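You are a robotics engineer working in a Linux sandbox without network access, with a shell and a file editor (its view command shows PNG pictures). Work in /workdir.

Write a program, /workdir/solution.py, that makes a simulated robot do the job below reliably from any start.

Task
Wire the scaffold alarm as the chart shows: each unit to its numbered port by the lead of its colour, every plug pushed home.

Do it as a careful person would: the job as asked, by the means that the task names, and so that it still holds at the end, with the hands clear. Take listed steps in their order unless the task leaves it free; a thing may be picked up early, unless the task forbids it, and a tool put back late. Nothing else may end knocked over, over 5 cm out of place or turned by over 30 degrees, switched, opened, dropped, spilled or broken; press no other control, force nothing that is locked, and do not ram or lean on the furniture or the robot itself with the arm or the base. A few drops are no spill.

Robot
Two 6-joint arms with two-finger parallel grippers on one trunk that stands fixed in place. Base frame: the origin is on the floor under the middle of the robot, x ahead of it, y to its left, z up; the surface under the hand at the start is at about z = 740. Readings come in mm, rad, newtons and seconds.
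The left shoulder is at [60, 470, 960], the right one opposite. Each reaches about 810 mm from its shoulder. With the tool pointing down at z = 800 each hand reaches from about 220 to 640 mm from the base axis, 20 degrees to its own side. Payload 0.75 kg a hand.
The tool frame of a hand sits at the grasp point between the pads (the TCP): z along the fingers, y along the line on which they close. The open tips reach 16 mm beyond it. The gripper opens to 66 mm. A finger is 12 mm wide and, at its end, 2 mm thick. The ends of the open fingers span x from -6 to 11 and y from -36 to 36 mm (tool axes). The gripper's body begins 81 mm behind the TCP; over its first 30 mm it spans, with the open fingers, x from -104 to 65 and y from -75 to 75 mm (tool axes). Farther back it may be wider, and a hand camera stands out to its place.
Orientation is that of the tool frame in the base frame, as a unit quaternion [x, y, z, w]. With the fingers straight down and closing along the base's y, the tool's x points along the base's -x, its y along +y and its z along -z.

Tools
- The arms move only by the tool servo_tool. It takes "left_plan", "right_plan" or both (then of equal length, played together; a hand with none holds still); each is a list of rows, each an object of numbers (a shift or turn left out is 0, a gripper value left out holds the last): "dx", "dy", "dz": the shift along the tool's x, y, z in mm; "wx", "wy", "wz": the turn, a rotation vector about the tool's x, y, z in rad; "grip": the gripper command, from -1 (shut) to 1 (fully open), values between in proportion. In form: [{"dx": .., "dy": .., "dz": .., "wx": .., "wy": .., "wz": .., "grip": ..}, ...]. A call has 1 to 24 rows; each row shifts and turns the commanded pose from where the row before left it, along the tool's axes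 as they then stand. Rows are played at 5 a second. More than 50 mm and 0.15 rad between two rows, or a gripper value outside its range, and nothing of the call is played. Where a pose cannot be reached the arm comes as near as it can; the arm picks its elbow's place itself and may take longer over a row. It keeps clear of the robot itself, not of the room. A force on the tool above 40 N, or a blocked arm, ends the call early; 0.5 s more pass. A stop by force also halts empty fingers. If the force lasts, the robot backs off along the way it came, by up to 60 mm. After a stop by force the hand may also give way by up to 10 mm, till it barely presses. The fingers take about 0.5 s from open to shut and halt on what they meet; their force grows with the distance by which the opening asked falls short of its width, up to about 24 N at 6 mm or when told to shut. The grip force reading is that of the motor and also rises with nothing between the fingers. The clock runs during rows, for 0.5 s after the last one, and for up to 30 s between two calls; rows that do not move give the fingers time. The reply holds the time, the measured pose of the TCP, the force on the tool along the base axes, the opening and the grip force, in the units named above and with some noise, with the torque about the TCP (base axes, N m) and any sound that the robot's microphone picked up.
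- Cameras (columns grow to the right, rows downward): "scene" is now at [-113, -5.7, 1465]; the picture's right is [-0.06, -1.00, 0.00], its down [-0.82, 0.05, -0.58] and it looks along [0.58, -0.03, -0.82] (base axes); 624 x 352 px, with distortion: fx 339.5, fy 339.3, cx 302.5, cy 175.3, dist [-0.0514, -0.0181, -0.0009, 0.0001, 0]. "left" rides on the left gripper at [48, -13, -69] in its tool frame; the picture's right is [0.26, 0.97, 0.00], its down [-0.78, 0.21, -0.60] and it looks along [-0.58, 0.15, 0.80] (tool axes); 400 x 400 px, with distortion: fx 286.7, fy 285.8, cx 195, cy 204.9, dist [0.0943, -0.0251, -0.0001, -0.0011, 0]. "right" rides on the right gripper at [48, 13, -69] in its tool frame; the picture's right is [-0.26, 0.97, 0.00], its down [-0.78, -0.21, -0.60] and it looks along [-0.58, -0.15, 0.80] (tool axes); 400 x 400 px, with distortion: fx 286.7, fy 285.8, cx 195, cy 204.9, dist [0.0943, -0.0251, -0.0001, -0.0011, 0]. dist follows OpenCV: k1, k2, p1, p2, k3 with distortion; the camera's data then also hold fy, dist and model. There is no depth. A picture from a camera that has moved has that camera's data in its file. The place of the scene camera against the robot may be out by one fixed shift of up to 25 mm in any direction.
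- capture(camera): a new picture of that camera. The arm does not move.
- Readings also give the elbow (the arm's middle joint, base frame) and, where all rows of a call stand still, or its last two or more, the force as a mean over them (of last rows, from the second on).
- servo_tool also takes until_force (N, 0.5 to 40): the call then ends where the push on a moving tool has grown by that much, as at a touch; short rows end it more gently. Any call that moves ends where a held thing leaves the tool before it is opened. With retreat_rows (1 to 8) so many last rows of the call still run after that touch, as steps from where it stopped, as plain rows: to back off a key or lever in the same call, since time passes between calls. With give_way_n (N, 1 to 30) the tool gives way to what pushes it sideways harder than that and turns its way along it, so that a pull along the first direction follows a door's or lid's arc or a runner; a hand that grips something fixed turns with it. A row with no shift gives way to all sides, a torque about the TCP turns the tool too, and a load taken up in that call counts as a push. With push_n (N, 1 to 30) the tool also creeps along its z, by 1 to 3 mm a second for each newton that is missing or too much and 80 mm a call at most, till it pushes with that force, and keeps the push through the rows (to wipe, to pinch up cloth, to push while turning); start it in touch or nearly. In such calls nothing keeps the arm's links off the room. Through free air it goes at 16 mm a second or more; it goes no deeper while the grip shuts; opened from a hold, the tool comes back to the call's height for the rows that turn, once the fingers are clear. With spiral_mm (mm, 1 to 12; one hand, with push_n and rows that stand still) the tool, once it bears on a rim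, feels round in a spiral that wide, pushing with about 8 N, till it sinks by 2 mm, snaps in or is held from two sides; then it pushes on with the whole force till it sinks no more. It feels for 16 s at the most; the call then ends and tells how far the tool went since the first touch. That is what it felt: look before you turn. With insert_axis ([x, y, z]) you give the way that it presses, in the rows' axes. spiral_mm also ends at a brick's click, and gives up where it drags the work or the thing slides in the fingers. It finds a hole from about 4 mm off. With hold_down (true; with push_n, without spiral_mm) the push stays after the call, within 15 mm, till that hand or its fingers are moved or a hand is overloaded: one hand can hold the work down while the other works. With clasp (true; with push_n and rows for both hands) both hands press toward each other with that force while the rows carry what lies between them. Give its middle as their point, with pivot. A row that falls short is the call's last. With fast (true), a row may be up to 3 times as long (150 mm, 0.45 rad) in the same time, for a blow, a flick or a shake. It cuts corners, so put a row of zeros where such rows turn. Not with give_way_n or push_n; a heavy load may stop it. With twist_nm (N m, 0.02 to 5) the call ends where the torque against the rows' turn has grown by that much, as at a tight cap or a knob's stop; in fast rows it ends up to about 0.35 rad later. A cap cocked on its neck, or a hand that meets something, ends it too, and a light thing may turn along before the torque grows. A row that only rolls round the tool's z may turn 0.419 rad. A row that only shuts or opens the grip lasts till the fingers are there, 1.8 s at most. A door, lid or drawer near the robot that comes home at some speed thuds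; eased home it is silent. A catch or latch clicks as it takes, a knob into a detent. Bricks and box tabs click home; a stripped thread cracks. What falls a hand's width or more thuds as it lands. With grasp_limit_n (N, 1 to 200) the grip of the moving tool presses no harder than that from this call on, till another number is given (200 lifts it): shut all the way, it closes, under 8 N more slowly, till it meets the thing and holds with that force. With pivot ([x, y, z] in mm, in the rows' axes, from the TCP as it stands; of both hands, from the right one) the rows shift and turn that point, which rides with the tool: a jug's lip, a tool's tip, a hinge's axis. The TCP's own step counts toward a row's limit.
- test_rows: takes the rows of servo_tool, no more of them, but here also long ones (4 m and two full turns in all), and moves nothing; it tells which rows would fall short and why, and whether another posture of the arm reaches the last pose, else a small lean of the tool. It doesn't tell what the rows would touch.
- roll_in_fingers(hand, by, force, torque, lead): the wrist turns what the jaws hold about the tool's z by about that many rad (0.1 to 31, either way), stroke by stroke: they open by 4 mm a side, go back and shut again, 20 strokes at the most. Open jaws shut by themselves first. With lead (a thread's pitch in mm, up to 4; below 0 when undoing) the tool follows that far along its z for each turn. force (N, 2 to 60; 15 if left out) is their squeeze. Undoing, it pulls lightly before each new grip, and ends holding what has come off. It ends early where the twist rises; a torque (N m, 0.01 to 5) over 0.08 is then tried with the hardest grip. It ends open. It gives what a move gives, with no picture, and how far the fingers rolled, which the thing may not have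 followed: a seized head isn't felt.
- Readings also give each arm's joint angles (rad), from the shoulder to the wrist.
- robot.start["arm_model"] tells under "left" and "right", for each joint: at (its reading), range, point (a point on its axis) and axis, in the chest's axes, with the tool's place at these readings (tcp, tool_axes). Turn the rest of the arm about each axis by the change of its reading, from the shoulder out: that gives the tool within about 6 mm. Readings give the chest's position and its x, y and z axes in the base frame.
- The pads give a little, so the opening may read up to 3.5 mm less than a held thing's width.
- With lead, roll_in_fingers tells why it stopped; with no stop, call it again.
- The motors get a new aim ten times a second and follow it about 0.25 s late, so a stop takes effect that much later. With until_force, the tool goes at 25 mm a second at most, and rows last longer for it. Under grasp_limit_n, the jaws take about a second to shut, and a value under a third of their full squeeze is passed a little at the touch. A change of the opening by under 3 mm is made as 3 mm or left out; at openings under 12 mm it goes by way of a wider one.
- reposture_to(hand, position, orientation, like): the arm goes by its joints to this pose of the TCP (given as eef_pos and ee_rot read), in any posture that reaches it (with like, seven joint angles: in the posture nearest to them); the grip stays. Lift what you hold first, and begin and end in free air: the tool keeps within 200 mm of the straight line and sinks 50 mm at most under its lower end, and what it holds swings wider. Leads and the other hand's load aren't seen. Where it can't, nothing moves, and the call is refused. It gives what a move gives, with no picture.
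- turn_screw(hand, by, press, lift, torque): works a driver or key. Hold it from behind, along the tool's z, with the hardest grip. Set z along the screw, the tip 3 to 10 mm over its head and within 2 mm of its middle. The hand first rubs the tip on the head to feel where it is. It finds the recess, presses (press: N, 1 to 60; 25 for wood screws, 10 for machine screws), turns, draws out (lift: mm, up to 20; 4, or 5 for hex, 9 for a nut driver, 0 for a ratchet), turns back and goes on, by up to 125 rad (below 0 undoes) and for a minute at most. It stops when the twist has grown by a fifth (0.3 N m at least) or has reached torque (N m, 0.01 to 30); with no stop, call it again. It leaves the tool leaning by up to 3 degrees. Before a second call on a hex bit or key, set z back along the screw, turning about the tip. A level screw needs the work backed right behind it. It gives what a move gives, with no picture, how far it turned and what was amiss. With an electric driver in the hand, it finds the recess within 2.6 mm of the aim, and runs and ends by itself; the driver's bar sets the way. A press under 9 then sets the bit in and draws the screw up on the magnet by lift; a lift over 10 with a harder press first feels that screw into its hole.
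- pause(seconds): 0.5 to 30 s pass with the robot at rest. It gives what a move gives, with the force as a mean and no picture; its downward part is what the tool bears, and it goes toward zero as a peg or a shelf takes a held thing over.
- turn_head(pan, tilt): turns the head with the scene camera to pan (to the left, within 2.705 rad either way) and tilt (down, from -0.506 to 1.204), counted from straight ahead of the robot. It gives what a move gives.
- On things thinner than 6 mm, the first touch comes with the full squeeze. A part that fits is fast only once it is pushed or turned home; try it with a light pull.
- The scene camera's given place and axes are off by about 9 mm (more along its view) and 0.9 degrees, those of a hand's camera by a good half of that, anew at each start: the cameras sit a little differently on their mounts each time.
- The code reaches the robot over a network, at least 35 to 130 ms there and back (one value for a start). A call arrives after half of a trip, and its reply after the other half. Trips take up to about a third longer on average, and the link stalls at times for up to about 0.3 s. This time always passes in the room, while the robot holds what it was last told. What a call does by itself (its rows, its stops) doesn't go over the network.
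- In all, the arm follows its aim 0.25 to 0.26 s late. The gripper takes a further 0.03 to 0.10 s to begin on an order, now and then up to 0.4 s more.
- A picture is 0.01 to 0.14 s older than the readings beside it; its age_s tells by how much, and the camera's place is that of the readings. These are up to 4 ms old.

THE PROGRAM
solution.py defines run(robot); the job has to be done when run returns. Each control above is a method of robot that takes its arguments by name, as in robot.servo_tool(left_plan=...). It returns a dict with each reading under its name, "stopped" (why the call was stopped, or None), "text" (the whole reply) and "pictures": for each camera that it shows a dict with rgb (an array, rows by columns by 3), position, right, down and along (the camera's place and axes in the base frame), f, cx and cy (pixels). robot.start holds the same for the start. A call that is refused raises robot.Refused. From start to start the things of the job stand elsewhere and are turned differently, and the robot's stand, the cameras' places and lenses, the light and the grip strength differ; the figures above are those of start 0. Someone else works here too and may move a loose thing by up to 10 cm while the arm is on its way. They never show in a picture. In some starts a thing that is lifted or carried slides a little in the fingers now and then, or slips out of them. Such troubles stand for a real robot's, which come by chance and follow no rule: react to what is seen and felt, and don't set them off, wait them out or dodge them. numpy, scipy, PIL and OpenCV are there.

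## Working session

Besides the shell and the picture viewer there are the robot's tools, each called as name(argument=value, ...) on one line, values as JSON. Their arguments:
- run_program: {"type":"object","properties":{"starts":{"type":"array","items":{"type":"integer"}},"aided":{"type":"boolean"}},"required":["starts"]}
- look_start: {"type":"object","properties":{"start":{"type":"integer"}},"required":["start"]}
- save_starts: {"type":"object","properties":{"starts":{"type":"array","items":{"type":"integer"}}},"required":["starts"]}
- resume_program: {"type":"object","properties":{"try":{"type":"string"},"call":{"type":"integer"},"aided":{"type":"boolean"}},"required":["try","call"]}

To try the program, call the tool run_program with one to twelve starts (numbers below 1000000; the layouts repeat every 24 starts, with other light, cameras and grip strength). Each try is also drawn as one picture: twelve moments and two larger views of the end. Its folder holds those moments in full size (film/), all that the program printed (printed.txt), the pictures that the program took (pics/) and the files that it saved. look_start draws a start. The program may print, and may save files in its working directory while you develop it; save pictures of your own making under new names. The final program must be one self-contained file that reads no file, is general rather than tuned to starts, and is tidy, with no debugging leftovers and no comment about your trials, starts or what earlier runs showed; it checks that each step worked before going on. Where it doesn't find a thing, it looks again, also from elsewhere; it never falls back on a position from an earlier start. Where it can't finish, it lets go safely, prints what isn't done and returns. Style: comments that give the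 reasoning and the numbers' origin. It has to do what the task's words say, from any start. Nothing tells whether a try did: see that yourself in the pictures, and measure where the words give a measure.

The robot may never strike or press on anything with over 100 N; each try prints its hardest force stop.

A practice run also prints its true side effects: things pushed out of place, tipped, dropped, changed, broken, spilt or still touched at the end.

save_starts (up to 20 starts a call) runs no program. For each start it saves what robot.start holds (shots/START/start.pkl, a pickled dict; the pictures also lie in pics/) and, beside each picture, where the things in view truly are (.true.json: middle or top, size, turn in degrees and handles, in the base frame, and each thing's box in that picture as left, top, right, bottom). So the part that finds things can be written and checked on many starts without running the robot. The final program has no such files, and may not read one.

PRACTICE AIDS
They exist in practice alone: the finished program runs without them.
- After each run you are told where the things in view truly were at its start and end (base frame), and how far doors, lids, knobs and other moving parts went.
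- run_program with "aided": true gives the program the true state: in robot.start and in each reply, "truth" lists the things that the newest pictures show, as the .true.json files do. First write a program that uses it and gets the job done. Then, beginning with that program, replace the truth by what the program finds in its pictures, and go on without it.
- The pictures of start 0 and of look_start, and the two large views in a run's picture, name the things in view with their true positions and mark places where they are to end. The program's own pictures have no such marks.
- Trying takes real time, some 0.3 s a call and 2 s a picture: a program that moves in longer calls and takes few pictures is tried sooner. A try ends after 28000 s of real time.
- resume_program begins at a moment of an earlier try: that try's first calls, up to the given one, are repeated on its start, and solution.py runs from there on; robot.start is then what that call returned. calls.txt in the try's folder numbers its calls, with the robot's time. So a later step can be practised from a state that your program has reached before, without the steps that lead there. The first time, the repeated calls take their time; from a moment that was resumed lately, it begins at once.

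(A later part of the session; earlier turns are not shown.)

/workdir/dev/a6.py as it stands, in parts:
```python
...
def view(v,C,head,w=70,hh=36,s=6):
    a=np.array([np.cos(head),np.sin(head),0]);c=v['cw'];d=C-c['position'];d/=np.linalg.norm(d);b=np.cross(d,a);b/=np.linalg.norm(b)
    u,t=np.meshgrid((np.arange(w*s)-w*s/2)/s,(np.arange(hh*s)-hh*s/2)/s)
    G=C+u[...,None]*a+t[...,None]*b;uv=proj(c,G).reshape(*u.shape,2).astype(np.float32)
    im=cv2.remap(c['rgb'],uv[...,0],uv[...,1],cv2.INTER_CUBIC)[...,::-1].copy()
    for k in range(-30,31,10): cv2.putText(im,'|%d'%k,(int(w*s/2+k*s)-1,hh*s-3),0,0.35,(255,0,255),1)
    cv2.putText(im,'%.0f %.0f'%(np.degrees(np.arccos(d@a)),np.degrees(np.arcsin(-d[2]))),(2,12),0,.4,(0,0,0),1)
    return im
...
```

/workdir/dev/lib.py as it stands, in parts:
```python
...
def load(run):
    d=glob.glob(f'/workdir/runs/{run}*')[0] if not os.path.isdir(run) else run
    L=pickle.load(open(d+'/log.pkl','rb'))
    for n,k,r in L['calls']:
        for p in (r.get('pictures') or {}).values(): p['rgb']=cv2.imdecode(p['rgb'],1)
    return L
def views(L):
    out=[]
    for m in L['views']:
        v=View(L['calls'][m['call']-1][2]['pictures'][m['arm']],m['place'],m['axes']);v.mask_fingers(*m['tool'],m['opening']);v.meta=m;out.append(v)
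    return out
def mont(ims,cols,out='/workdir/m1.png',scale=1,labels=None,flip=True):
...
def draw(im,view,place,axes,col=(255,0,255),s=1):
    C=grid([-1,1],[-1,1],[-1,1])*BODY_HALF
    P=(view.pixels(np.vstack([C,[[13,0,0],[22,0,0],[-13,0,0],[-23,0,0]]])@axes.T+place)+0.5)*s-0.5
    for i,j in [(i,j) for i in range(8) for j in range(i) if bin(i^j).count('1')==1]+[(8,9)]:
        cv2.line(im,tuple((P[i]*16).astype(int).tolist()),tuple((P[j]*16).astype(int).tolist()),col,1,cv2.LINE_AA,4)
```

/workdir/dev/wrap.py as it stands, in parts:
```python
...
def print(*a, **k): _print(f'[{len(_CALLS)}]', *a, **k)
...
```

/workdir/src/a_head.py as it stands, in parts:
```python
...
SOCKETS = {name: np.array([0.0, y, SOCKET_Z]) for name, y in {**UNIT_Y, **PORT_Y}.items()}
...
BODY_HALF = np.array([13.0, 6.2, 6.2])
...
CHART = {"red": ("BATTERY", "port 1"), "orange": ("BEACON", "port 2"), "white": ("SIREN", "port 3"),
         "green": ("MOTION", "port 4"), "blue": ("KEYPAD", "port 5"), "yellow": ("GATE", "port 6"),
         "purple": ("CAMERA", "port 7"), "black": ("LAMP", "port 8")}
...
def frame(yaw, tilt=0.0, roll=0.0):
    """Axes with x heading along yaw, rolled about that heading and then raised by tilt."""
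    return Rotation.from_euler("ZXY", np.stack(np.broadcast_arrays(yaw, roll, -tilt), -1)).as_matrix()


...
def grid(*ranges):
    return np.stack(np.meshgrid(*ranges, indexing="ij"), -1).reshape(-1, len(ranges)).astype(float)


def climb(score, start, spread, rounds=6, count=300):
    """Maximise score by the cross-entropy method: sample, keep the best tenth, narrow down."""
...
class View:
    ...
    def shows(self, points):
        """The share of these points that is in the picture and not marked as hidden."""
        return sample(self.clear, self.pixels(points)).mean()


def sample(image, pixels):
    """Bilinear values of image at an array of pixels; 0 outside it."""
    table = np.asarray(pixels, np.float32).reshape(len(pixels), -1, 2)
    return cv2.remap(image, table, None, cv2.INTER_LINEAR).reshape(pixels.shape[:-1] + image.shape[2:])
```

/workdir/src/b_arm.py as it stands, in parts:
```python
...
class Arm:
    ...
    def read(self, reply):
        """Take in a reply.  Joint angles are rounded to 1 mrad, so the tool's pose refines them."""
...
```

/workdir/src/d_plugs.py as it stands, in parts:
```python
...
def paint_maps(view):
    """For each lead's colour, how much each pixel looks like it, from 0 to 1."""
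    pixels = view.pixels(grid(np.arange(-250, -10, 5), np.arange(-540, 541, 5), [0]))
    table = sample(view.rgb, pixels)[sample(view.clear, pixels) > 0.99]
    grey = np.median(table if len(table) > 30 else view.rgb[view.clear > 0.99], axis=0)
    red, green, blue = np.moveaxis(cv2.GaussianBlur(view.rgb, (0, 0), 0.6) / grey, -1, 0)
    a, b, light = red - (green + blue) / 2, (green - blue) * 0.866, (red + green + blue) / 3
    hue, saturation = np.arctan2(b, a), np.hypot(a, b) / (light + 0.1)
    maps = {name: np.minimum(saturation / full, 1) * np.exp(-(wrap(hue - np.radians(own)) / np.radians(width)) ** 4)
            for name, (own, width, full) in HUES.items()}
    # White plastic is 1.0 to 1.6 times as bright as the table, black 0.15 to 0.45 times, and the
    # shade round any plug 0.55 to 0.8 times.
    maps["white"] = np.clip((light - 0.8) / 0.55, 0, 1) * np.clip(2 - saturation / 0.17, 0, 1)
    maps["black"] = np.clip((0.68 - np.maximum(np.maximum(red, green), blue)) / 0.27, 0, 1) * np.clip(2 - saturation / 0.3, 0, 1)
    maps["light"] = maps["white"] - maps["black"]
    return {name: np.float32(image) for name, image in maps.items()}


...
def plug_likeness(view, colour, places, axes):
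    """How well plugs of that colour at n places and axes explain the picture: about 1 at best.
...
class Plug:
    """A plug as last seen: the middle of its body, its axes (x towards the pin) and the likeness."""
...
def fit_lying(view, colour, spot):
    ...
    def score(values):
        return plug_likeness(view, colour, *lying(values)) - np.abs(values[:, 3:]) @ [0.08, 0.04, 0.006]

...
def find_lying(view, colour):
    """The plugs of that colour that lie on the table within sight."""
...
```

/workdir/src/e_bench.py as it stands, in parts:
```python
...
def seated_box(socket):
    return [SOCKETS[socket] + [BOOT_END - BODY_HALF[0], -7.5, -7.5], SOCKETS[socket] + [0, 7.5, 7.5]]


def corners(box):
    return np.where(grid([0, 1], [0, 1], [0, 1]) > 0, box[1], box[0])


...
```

```bash
cd /workdir && python3 - <<'E'
import re
s=open('src/d_plugs.py').read()
s=s.replace("@ [0.08, 0.04, 0.006]","@ [0.3, 0.15, 0.012]")
open('src/d_plugs.py','w').write(s)
E
cat > dev/t19.py <<'E'
exec(open('dev/lib.py').read())
LEAST_LIKENESS=0.4
runs=['010_start'+r for r in '42 47 16 28 30 39'.split()]
VV=[]
for r in runs:
    V=views(load(r));VV.append([V[i] for i in list(range(7,15))+list(range(22,30))])
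V=views(load('011'));VV.append([v for v in V if v.meta['call'] in (109,137,139)])
def bl(view,a,b):
    pixels = view.pixels(grid(np.arange(-250, -10, 5), np.arange(-540, 541, 5), [0]))
    table = sample(view.rgb, pixels)[sample(view.clear, pixels) > 0.99]
    grey = np.median(table if len(table) > 30 else view.rgb[view.clear > 0.99], axis=0)
    red, green, blue = np.moveaxis(cv2.GaussianBlur(view.rgb, (0, 0), 0.6) / grey, -1, 0)
    aa, bb, light = red - (green + blue) / 2, (green - blue) * 0.866, (red + green + blue) / 3
    saturation = np.hypot(aa, bb) / (light + 0.1)
    return np.float32(np.clip((a - np.maximum(np.maximum(red, green), blue)) / b, 0, 1) * np.clip(2 - saturation / 0.3, 0, 1))
for a,b in ((0.68,0.27),(0.6,0.27),(0.55,0.22),(0.62,0.35)):
    print(a,b)
    for V in VV:
        A=[]
        for v in V:
            v.paint=paint_maps(v);v.paint['black']=bl(v,a,b);v.paint['light']=v.paint['white']-v.paint['black']
            for p in find_lying(v,'black'): p.d=np.linalg.norm(p.place-v.place);A.append(p)
        B=sorted(A,key=lambda p:-p.likeness);s=''
        while B:
            G=[p for p in B if np.linalg.norm(p.place-B[0].place)<15];B=[p for p in B if p not in G]
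            s+=' | '+' '.join(f'{p.likeness:.2f}@{p.d:.0f}' for p in G)
        print('  ',s)
E
time python3 dev/t19.py
```

```text
0.68 0.27
    | 1.03@261 0.99@337 0.85@230 0.80@169 | 1.01@288 0.95@382 0.92@231 0.86@289 0.82@237 | 0.70@282 | 0.64@280 | 0.62@404 | 0.61@277 | 0.61@301 | 0.57@283 | 0.57@392 0.53@391 0.46@197 | 0.56@288 | 0.53@277 | 0.50@372 | 0.50@306 | 0.49@156 | 0.48@154 | 0.48@307 | 0.46@183 | 0.45@299
    | 1.00@340 0.97@256 0.93@327 0.88@232 0.80@180 | 0.87@296 0.78@256 | 0.60@271 | 0.56@225 | 0.56@269 | 0.53@286 | 0.53@275 | 0.52@286 | 0.52@271 | 0.50@178 0.41@257 | 0.46@280 | 0.46@185 | 0.46@276 | 0.44@167 0.42@249 | 0.43@291 | 0.42@306 | 0.41@263 | 0.41@192 | 0.41@269
    | 0.98@325 0.89@333 0.86@250 0.85@280 0.80@240 0.72@185 | 0.91@294 0.88@238 0.84@252 0.50@187 | 0.58@260 | 0.57@278 | 0.57@280 | 0.55@258 | 0.54@142 | 0.54@294 | 0.53@261 | 0.52@212 | 0.52@271 | 0.51@292 | 0.48@211 | 0.48@280 | 0.47@225 | 0.47@141 | 0.44@201 | 0.43@221 | 0.42@151 | 0.41@197 | 0.40@255
    | 0.90@249 0.90@305 0.84@262 0.74@191 | 0.87@334 0.78@288 0.76@260 0.75@345 0.73@271 | 0.60@406 | 0.59@275 | 0.57@290 | 0.56@274 | 0.55@285 | 0.54@275 | 0.54@286 | 0.53@284 | 0.53@229 | 0.52@293 | 0.48@318 | 0.47@190 | 0.47@192 | 0.46@260 0.43@280 | 0.45@183 | 0.44@257 | 0.42@185 0.41@256 | 0.42@373 | 0.41@181
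    | 1.02@248 0.98@312 0.87@246 0.77@178 | 1.01@312 0.96@355 0.95@415 0.94@267 0.92@266 0.86@263 0.81@206 | 0.58@277 | 0.58@276 | 0.57@270 | 0.57@271 | 0.56@283 | 0.56@294 | 0.54@278 | 0.53@282 | 0.53@283 | 0.46@150 | 0.46@225 | 0.45@288 | 0.43@158 | 0.43@181 | 0.42@243 | 0.42@201 | 0.41@208 | 0.40@287
    | 0.99@331 0.87@321 0.78@224 0.76@252 0.60@173 | 0.97@283 0.86@284 0.82@210 0.60@245 | 0.61@270 | 0.58@272 | 0.58@271 | 0.55@281 | 0.55@272 | 0.55@283 | 0.54@281 | 0.53@286 | 0.53@292 | 0.53@275 | 0.51@206 | 0.48@336 | 0.46@192 | 0.46@193 | 0.45@260 | 0.41@152 | 0.41@230 | 0.40@215
    | 0.69@143 0.68@130 | 0.61@144 | 0.50@127 | 0.43@120
0.6 0.27
    | 0.93@288 0.86@383 0.84@230 0.69@290 0.68@237 | 0.93@337 0.92@261 0.86@228 0.80@169 | 0.68@281 | 0.63@283 | 0.62@277 | 0.62@301 | 0.61@288 | 0.55@277 | 0.55@278 | 0.54@403 | 0.48@299 | 0.46@391 0.42@194 | 0.45@153 | 0.45@183 | 0.44@304
    | 1.01@256 0.95@326 0.94@340 0.92@177 0.90@232 | 0.93@296 0.85@257 | 0.63@271 | 0.56@269 | 0.54@225 | 0.53@286 | 0.53@286 | 0.49@279 | 0.45@305 | 0.45@166 | 0.44@188 | 0.44@186 | 0.43@286 | 0.40@152
    | 0.98@239 0.94@293 0.80@253 0.63@181 | 0.92@251 0.83@334 0.79@244 0.79@184 0.71@281 | 0.57@278 | 0.56@293 | 0.56@260 | 0.54@279 | 0.53@296 | 0.52@258 | 0.52@144 | 0.50@273 | 0.49@287 | 0.48@284 | 0.47@213 | 0.47@225 | 0.45@299 | 0.43@201 | 0.41@141
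    | 0.97@249 0.93@306 0.80@263 0.78@191 | 0.82@334 0.78@260 0.77@272 0.74@349 | 0.60@292 | 0.58@275 | 0.57@286 | 0.57@275 | 0.55@275 | 0.54@283 | 0.53@286 | 0.51@407 | 0.50@231 | 0.42@193 | 0.41@183 | 0.40@289
    | 1.05@248 0.95@312 0.90@245 0.87@176 | 0.99@267 0.95@311 0.91@203 0.87@265 0.85@356 0.79@265 | 0.58@276 | 0.57@280 | 0.57@270 | 0.57@276 | 0.56@294 | 0.55@283 | 0.54@270 | 0.52@283 | 0.50@295 | 0.49@285 | 0.46@307 | 0.43@199 | 0.41@277 | 0.40@289
    | 0.89@252 0.87@321 0.84@223 0.75@170 | 0.87@283 0.78@285 0.77@211 0.57@245 | 0.63@269 | 0.58@285 | 0.57@271 | 0.56@282 | 0.53@272 | 0.53@283 | 0.48@285 | 0.48@291 | 0.45@282 | 0.45@195 | 0.44@206 | 0.42@190 | 0.40@249
    | 0.70@144 | 0.65@130 0.63@141
0.55 0.22
    | 0.91@337 0.89@262 0.85@229 0.80@169 | 0.91@288 0.83@383 0.80@231 0.63@237 | 0.71@281 | 0.63@283 | 0.62@301 | 0.62@288 | 0.61@277 | 0.56@277 | 0.48@300 | 0.48@155 | 0.45@183 | 0.45@304
    | 1.02@256 0.95@327 0.94@181 0.92@339 0.91@232 | 0.94@296 0.87@257 | 0.63@271 | 0.57@269 | 0.56@284 | 0.53@286 | 0.50@279 | 0.50@295 | 0.45@188 | 0.44@302 | 0.43@186
    | 1.02@239 0.95@293 0.80@253 0.64@180 | 0.94@251 0.82@184 0.81@334 0.79@244 0.68@281 | 0.57@293 | 0.57@278 | 0.56@260 | 0.55@284 | 0.53@279 | 0.53@296 | 0.53@267 | 0.52@258 | 0.51@144 | 0.50@285 | 0.47@299 | 0.43@201
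    | 1.00@249 0.95@305 0.80@191 0.78@263 | 0.82@333 0.80@271 0.80@260 0.76@349 | 0.61@293 | 0.58@286 | 0.58@277 | 0.57@275 | 0.56@275 | 0.54@288 | 0.53@287 | 0.51@231 | 0.49@408 | 0.42@183 | 0.41@194
    | 1.05@248 0.94@312 0.91@246 0.89@176 | 1.00@267 0.94@311 0.92@204 0.87@265 0.81@357 0.77@264 | 0.58@276 | 0.58@276 | 0.57@269 | 0.57@282 | 0.53@271 | 0.52@290 | 0.52@298 | 0.50@285 | 0.47@307 | 0.43@200
    | 0.94@252 0.87@321 0.84@225 0.80@172 | 0.85@283 0.77@211 0.76@284 0.58@243 | 0.62@270 | 0.59@281 | 0.59@283 | 0.56@272 | 0.53@280 | 0.53@280 | 0.45@195 | 0.44@282 | 0.43@272 | 0.43@190
    | 0.75@144 | 0.64@130 0.62@140
0.62 0.35
    | 0.84@288 0.78@383 0.76@230 0.62@237 | 0.84@262 0.83@337 0.78@229 0.75@169 | 0.66@281 | 0.62@300 | 0.61@283 | 0.61@277 | 0.59@289 | 0.55@276 | 0.51@280 | 0.50@404 | 0.47@300 | 0.46@155 | 0.44@182 | 0.42@304 | 0.42@392
    | 0.92@256 0.88@181 0.84@327 0.84@340 0.82@232 | 0.84@294 0.76@257 | 0.62@271 | 0.56@269 | 0.54@287 | 0.53@283 | 0.51@225 | 0.48@279 | 0.46@308 | 0.42@186 | 0.42@187 | 0.40@294
    | 0.90@239 0.84@294 0.74@253 0.57@180 | 0.81@251 0.74@334 0.73@185 0.72@244 0.66@280 | 0.57@278 | 0.55@260 | 0.55@278 | 0.52@294 | 0.51@297 | 0.50@279 | 0.49@259 | 0.49@144 | 0.47@285 | 0.44@226 | 0.43@299 | 0.42@201 | 0.42@268
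    | 0.86@249 0.82@306 0.73@263 0.71@192 | 0.72@334 0.69@260 0.66@272 0.63@349 | 0.57@287 | 0.57@275 | 0.56@275 | 0.55@275 | 0.55@293 | 0.53@287 | 0.53@286 | 0.45@232 | 0.45@294 | 0.44@408 | 0.44@278 | 0.40@183
    | 0.98@248 0.84@313 0.82@245 0.81@177 | 0.92@267 0.87@312 0.82@204 0.78@265 0.78@356 0.74@264 | 0.57@270 | 0.56@282 | 0.55@277 | 0.54@276 | 0.49@280 | 0.49@271 | 0.48@293 | 0.46@283 | 0.46@306 | 0.45@296 | 0.41@200 | 0.40@282
    | 0.79@282 0.73@285 0.72@209 0.55@245 | 0.79@252 0.77@321 0.73@172 0.72@225 | 0.62@269 | 0.58@285 | 0.54@283 | 0.53@272 | 0.52@280 | 0.51@283 | 0.43@292 | 0.42@195 | 0.41@282 | 0.41@271
    | 0.67@144 | 0.62@130 0.62@141 | 0.47@126
real	2m33.683s
user	2m15.716s
sys	0m2.244s
```

```bash
cd /workdir && python3 - <<'E'
s=open('src/d_plugs.py').read()
s=s.replace("(0.68 - np.maximum(np.maximum(red, green), blue)) / 0.27","(0.62 - np.maximum(np.maximum(red, green), blue)) / 0.26")
open('src/d_plugs.py','w').write(s)
E
cat > dev/t19.py <<'E'
exec(open('dev/lib.py').read())
LEAST_LIKENESS=0.5
runs=['010_start'+r for r in '42 47 16 28 30 39'.split()]
for r in runs:
    V=views(load(r));V=[V[i] for i in list(range(7,15))+list(range(22,30))]
    for v in V: v.paint=paint_maps(v)
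    for c in ('black','white'):
        A=[]
        for v in V:
            for p in find_lying(v,c): p.d=np.linalg.norm(p.place-v.place);A.append(p)
        B=sorted(A,key=lambda p:-p.likeness);s=''
        while B:
            G=[p for p in B if np.linalg.norm(p.place-B[0].place)<15];B=[p for p in B if p not in G]
            s+=f' | {G[0].place[:2].round()} '+' '.join(f'{p.likeness:.2f}' for p in G)
        print(r,c,s)
E
time python3 dev/t19.py
python3 - <<'E'
import json,glob,numpy as np
rows=np.load('/workdir/dev/rows.npy');print(rows.shape,rows[:2])
xs=[]
for s in range(24):
    T=json.load(open(f'/workdir/shots/{s}/pics/000_scene.true.json'))
    T=T if isinstance(T,list) else T.get('things',T)
    if s==0: print(T[:2])
E
```

```text
010_start42 black  | [-136. -365.] 0.98 0.97 0.88 0.80 | [-166.   -2.] 0.97 0.90 0.86 0.76 0.74 | [-161.  -23.] 0.70 | [-264.  243.] 0.62 | [-271.  177.] 0.62 | [-267.  -76.] 0.62 | [-265.  345.] 0.60 | [-156.  -52.] 0.60 | [-152. -274.] 0.58 | [-269.  102.] 0.55 | [-154. -143.] 0.51
010_start42 white  | [-181.  482.] 0.92 0.68 | [-196.  118.] 0.81 0.80 0.80 0.70 0.68
010_start47 black  | [-90. -81.] 1.02 0.99 0.96 0.91 0.88 | [ -67. -443.] 0.92 0.84 | [-271.  -97.] 0.62 | [-263. -241.] 0.56 | [-262. -339.] 0.55 | [ -85. -362.] 0.54 | [-266.   48.] 0.53
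010_start47 white  | [-212.  409.] 0.90 0.61 | [-205.   45.] 0.80 0.76 0.67 0.51
010_start16 black  | [ -94. -414.] 0.96 0.95 0.83 0.64 | [-110.  -51.] 0.93 0.91 0.88 0.82 0.77 0.77 | [-262.  102.] 0.57 | [-264.  -90.] 0.56 | [-264.  241.] 0.56 | [-263. -241.] 0.55 | [-264.  339.] 0.54 | [-263.  186.] 0.54 | [ -90. -248.] 0.53 | [-263. -337.] 0.52
010_start16 white  | [-146.  492.] 1.01 0.71 | [-192.  132.] 0.83 0.77 0.74 0.67 0.55
010_start28 black  | [-108. -411.] 0.97 0.94 0.83 0.80 | [-63. -60.] 0.88 0.80 0.80 0.77 0.75 | [-268.  342.] 0.60 | [-263.  237.] 0.59 | [-267. -197.] 0.56 | [-266.  -92.] 0.56 | [-267.   96.] 0.56 | [-263.  195.] 0.54 | [-267.  -58.] 0.53 | [ -64. -276.] 0.52 | [ -59. -105.] 0.52 | [-270. -331.] 0.51
010_start28 white  | [-191.   53.] 0.88 0.80 0.74 0.57 0.52 | [-230.  416.] 0.67
010_start30 black  | [-103. -394.] 1.05 0.99 0.90 0.86 | [-112.  -30.] 1.00 0.98 0.91 0.90 0.88 0.83 | [-264.  247.] 0.59 | [-264.  101.] 0.57 | [-264.  -89.] 0.57 | [-265. -239.] 0.55 | [-268.  -47.] 0.55 | [-265. -345.] 0.54 | [-266.  481.] 0.54
010_start30 white  | [-200.  371.] 0.96 0.80 0.66 0.56 | [-229.   12.] 0.59
010_start39 black  | [-137. -446.] 0.92 0.81 0.80 0.58 | [-135.  -83.] 0.91 0.88 0.82 0.69 | [-263.   98.] 0.62 | [-269.   50.] 0.58 | [-263. -242.] 0.57 | [-264. -101.] 0.55 | [-263.  200.] 0.55 | [-263. -347.] 0.54 | [-266.  332.] 0.51 | [-262. -388.] 0.50
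010_start39 white  | [-232.  -71.] 0.94 | [-237.  291.] 0.67 0.51
(24, 3) [[ 5.35468092e+02 -8.55522902e+01  2.58119884e-03]
 [ 5.98068607e+02  4.78957608e+01  4.49018243e-03]]
[{'name': 'red lead', 'centre': [471.0, 91.0, 743.0], 'corners': [[469.0, 252.0, 746.0], [472.0, -70.0, 746.0], [472.0, -70.0, 746.0], [469.0, 252.0, 746.0]], 'top_z': 747.0, 'box': [186, 142, 305, 154]}, {'name': 'red plug', 'centre': [469.0, 273.0, 746.0], 'size': [13.0, 13.0, 46.0], 'yaw': -43.0, 'tilt': 90, 'foot_top_z': [740.0, 753.0], 'box': [170, 147, 186, 154]}]
real	0m54.641s
user	0m52.010s
sys	0m0.499s
```

```bash
cd /workdir && cat >> src/d_plugs.py <<'E'


def fit_seated(view, colour, socket):
    """The plug of that colour that best explains the picture at a socket, home or part way out."""
    def placed(values):
        return SOCKETS[socket] + values[:, :3] - X * BODY_HALF[0], frame(0.0, 0.0, values[:, 3])

    def score(values):
        return plug_likeness(view, colour, *placed(values)) - 0.01 * (values[:, 1:3] ** 2).sum(1) - 0.003 * np.abs(values[:, 0])

    tries = grid(np.arange(-8, 2, 1.0), [-1, 0, 1], [0], np.arange(-0.75, 0.8, 0.15))
    places, axes = placed(climb(score, tries[score(tries).argmax()], [1, 0.7, 0.7, 0.12], 5, 120)[0][None])
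    return Plug(colour, places[0], axes[0], plug_likeness(view, colour, places, axes)[0])
E
cat > dev/t20.py <<'E'
exec(open('dev/lib.py').read())
L=load('011');V=views(L);ims=[];lab=[]
for v in V:
    if v.meta['call']>=709 and v.meta['call']<=736:
        v.paint=paint_maps(v);s=''
        im=cv2.resize(np.clip(v.rgb,0,255).astype(np.uint8),None,fx=2,fy=2,interpolation=cv2.INTER_CUBIC)
        for c,ss in CHART.items():
            for k in ss:
                sh=v.shows(corners(seated_box(k)));d=np.linalg.norm(SOCKETS[k]-v.place)
                if sh>0.7 and d<400:
                    f=fit_seated(v,c,k);s+=f' | {k} {d:.0f} {f.likeness:.2f} {(f.place-SOCKETS[k]+13*X).round(1)}'
                    draw(im,v,f.place,f.axes,(0,255,255),2)
        print(v.meta['call'],v.meta['pose'].round(1),s);ims.append(im)
mont(ims[:8],4,scale=0.6)
E
python3 dev/t20.py
```

```text
710 [-54.6 376.1  78.7   0.    0.4   0.4] 
712 [-140.4  133.9  170.6   -1.6   -0.    -0. ]  | port 1 267 0.92 [0.4 0.3 0. ] | port 6 350 0.87 [ 0.7  0.6 -0.4] | port 7 375 0.96 [ 0.8  0.5 -0.6]
714 [-141.5  280.8  172.7   -1.6    0.    -0. ]  | BEACON 273 -0.00 [-4.4  0.  -0. ] | port 2 354 0.09 [ 2.7 -0.3  0.3] | port 3 379 0.68 [ 1.   0.4 -0.5]
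716 [-141.9  428.3  169.3   -1.6    0.    -0. ]  | BATTERY 275 0.80 [ 0.   0.7 -0.1] | BEACON 340 0.10 [5.  0.6 0.2] | KEYPAD 386 0.90 [ 0.5  0.4 -0.4]
718 [-140.3  588.   163.2   -1.6    0.    -0. ]  | BATTERY 356 0.79 [-0.4  0.3 -0.4]
721 [-143.7 -128.3  170.1    1.6    0.    -0. ]  | port 1 398 0.95 [-0.3  1.   1.3] | port 2 372 0.09 [ 0.7 -0.   0.1] | port 3 348 0.72 [-0.7  0.7  0.6] | port 7 278 0.81 [ 0.8 -0.4 -0.2] | port 8 270 0.84 [-0.5  0.1 -0. ]
723 [-143.1 -278.2  166.3    1.6   -0.     0. ]  | port 5 400 0.99 [0.1 0.4 0.7] | port 6 373 0.90 [0.4 0.2 0.3] | CAMERA 270 0.94 [ 0.8 -0.1 -0.1] | port 7 349 0.95 [0.8 0.2 0.3]
725 [-139.2 -430.5  168.2    1.6   -0.    -0. ]  | MOTION 385 1.03 [0.9 0.4 0.7] | CAMERA 340 1.00 [1.1 0.1 0.2]
727 [-137.2 -589.9  169.1    1.6    0.     0. ]  | LAMP 360 0.89 [-0.5  0.6  0.4]
730 [-139.8  129.6  174.7   -1.6   -0.     0. ]  | port 1 270 0.92 [ 0.9  0.4 -0.1] | port 2 278 0.05 [-0.5 -0.5  0.1] | port 6 350 0.84 [ 1.3  0.4 -0.3] | port 7 374 0.98 [ 1.4  0.4 -0.4]
732 [-139.8  278.1  167.1   -1.6   -0.     0. ]  | BEACON 267 -0.00 [-2.4  0.1 -0.2] | port 2 347 0.06 [ 1.1 -0.1  0.1] | port 3 372 0.71 [ 0.6  0.4 -0.4] | port 4 399 1.01 [0.9 0.1 0. ]
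734 [-141.8  430.3  167.7   -1.6    0.    -0. ]  | BEACON 341 0.09 [ 4.4 -0.3  0.1] | KEYPAD 386 0.89 [-0.6  0.3 -0.3]
736 [-142.9  587.5  166.1   -1.6    0.    -0. ]  | BATTERY 358 0.79 [-0.8  0.4 -0.5]
```

View /workdir/m1.png

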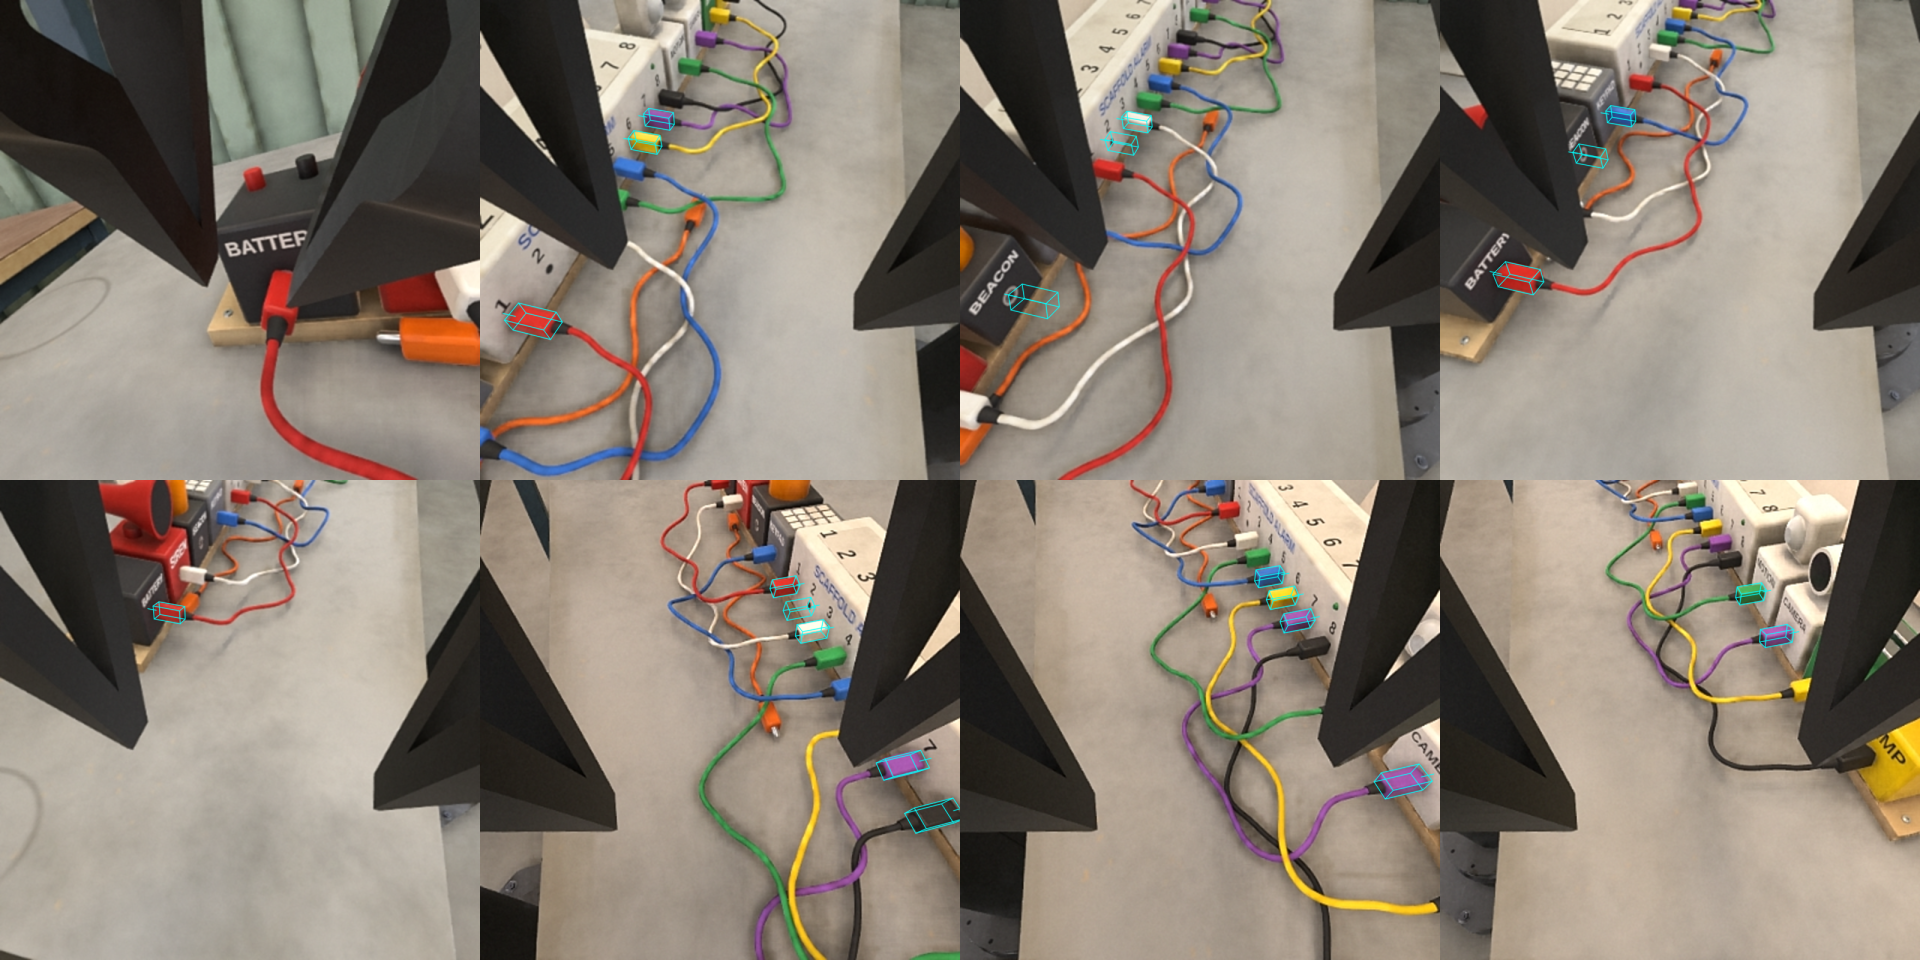

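```bash
cd /workdir && df -h . | tail -1; du -sh runs/011_start39/* ; ls runs/011_start39/pics | head -8; ls runs/011_start39/pics | wc -l; head -8 runs/011_start39/calls.txt; python3 - <<'E'
exec(open('dev/lib.py').read())
L=load('011')
print([i+1 for i,c in enumerate(L['calls']) if c[0]=='capture'][:6])
print(L['calls'][353][2]['text'][:900])
print(L['calls'][353][2].keys())
import cv2
a=L['calls'][3][2]['pictures']['scene']['rgb']
print(a.shape)
E
```

```text
/dev/vda        252G  1.9G   80G   3% /
20K	runs/011_start39/calls.txt
3.0M	runs/011_start39/film
1.5M	runs/011_start39/film.png
40M	runs/011_start39/log.pkl
38M	runs/011_start39/pics
28K	runs/011_start39/printed.txt
64K	runs/011_start39/solution.py
000_left.json
000_left.png
000_right.json
000_right.png
000_scene.json
000_scene.png
005_scene.json
005_scene.png
358
1 2.6 s servo_tool
2 5.8 s servo_tool
3 7.0 s turn_head
4 7.1 s capture
5 9.6 s servo_tool
6 9.7 s capture
7 13.7 s servo_tool
8 13.8 s capture
[4, 6, 8, 10, 12, 14]
t: 494.8
left_eef_pos: [486.0, 141.3, 787.0]
left_ee_rot: [0.0, 0.987, -0.008, 0.162]
left_contact_force: [-0.2, 0.8, 2.4]
left_ft_torque: [-0.12, -0.2, -0.03]
left_gripper_width: 12.0
left_finger_force: 28.3
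left_joint angles: [0.733, 0.712, 0.0, 1.47, -0.309, 0.728, 0.941]
left_elbow: [239.0, 309.1, 1148.2]
right_eef_pos: [289.7, -405.6, 1012.9]
right_ee_rot: [0.008, 1.0, 0.005, -0.018]
right_contact_force: [-0.8, -0.4, -0.7]
right_ft_torque: [0.13, -0.17, -0.01]
right_gripper_width: 22.0
right_finger_force: 0.0
right_joint angles: [0.258, -0.363, 0.0, 2.098, 0.019, 1.44, 0.271]
right_elbow: [11.0, -483.1, 1262.0]
left joints allow a turn about the tool's z of: [4.014, -2.094]
chest position: [-0.1, -0.1, 959.9]
chest axes: [[1.0, 0.0, 0.0002], [0.0, 1.0, 0.0], [-0.0002, 0.0, 1.0]]
head pan, tilt: [-0.002, 0.85]
stops so far: 1, the hardest at 40 N
stopped in row 1 (left hand): the for
dict_keys(['stopped', 'text', 't', 'left_eef_pos', 'left_ee_rot', 'left_contact_force', 'left_ft_torque', 'left_gripper_width', 'left_finger_force', 'left_joint angles', 'left_elbow', 'right_eef_pos', 'right_ee_rot', 'right_contact_force', 'right_ft_torque', 'right_gripper_width', 'right_finger_force', 'right_joint angles', 'right_elbow', "left joints allow a turn about the tool's z of", 'chest position', 'chest axes', 'head pan, tilt', 'stops so far', 'stopped in row 1 (left hand)', 'pictures'])
(352, 624, 3)
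```

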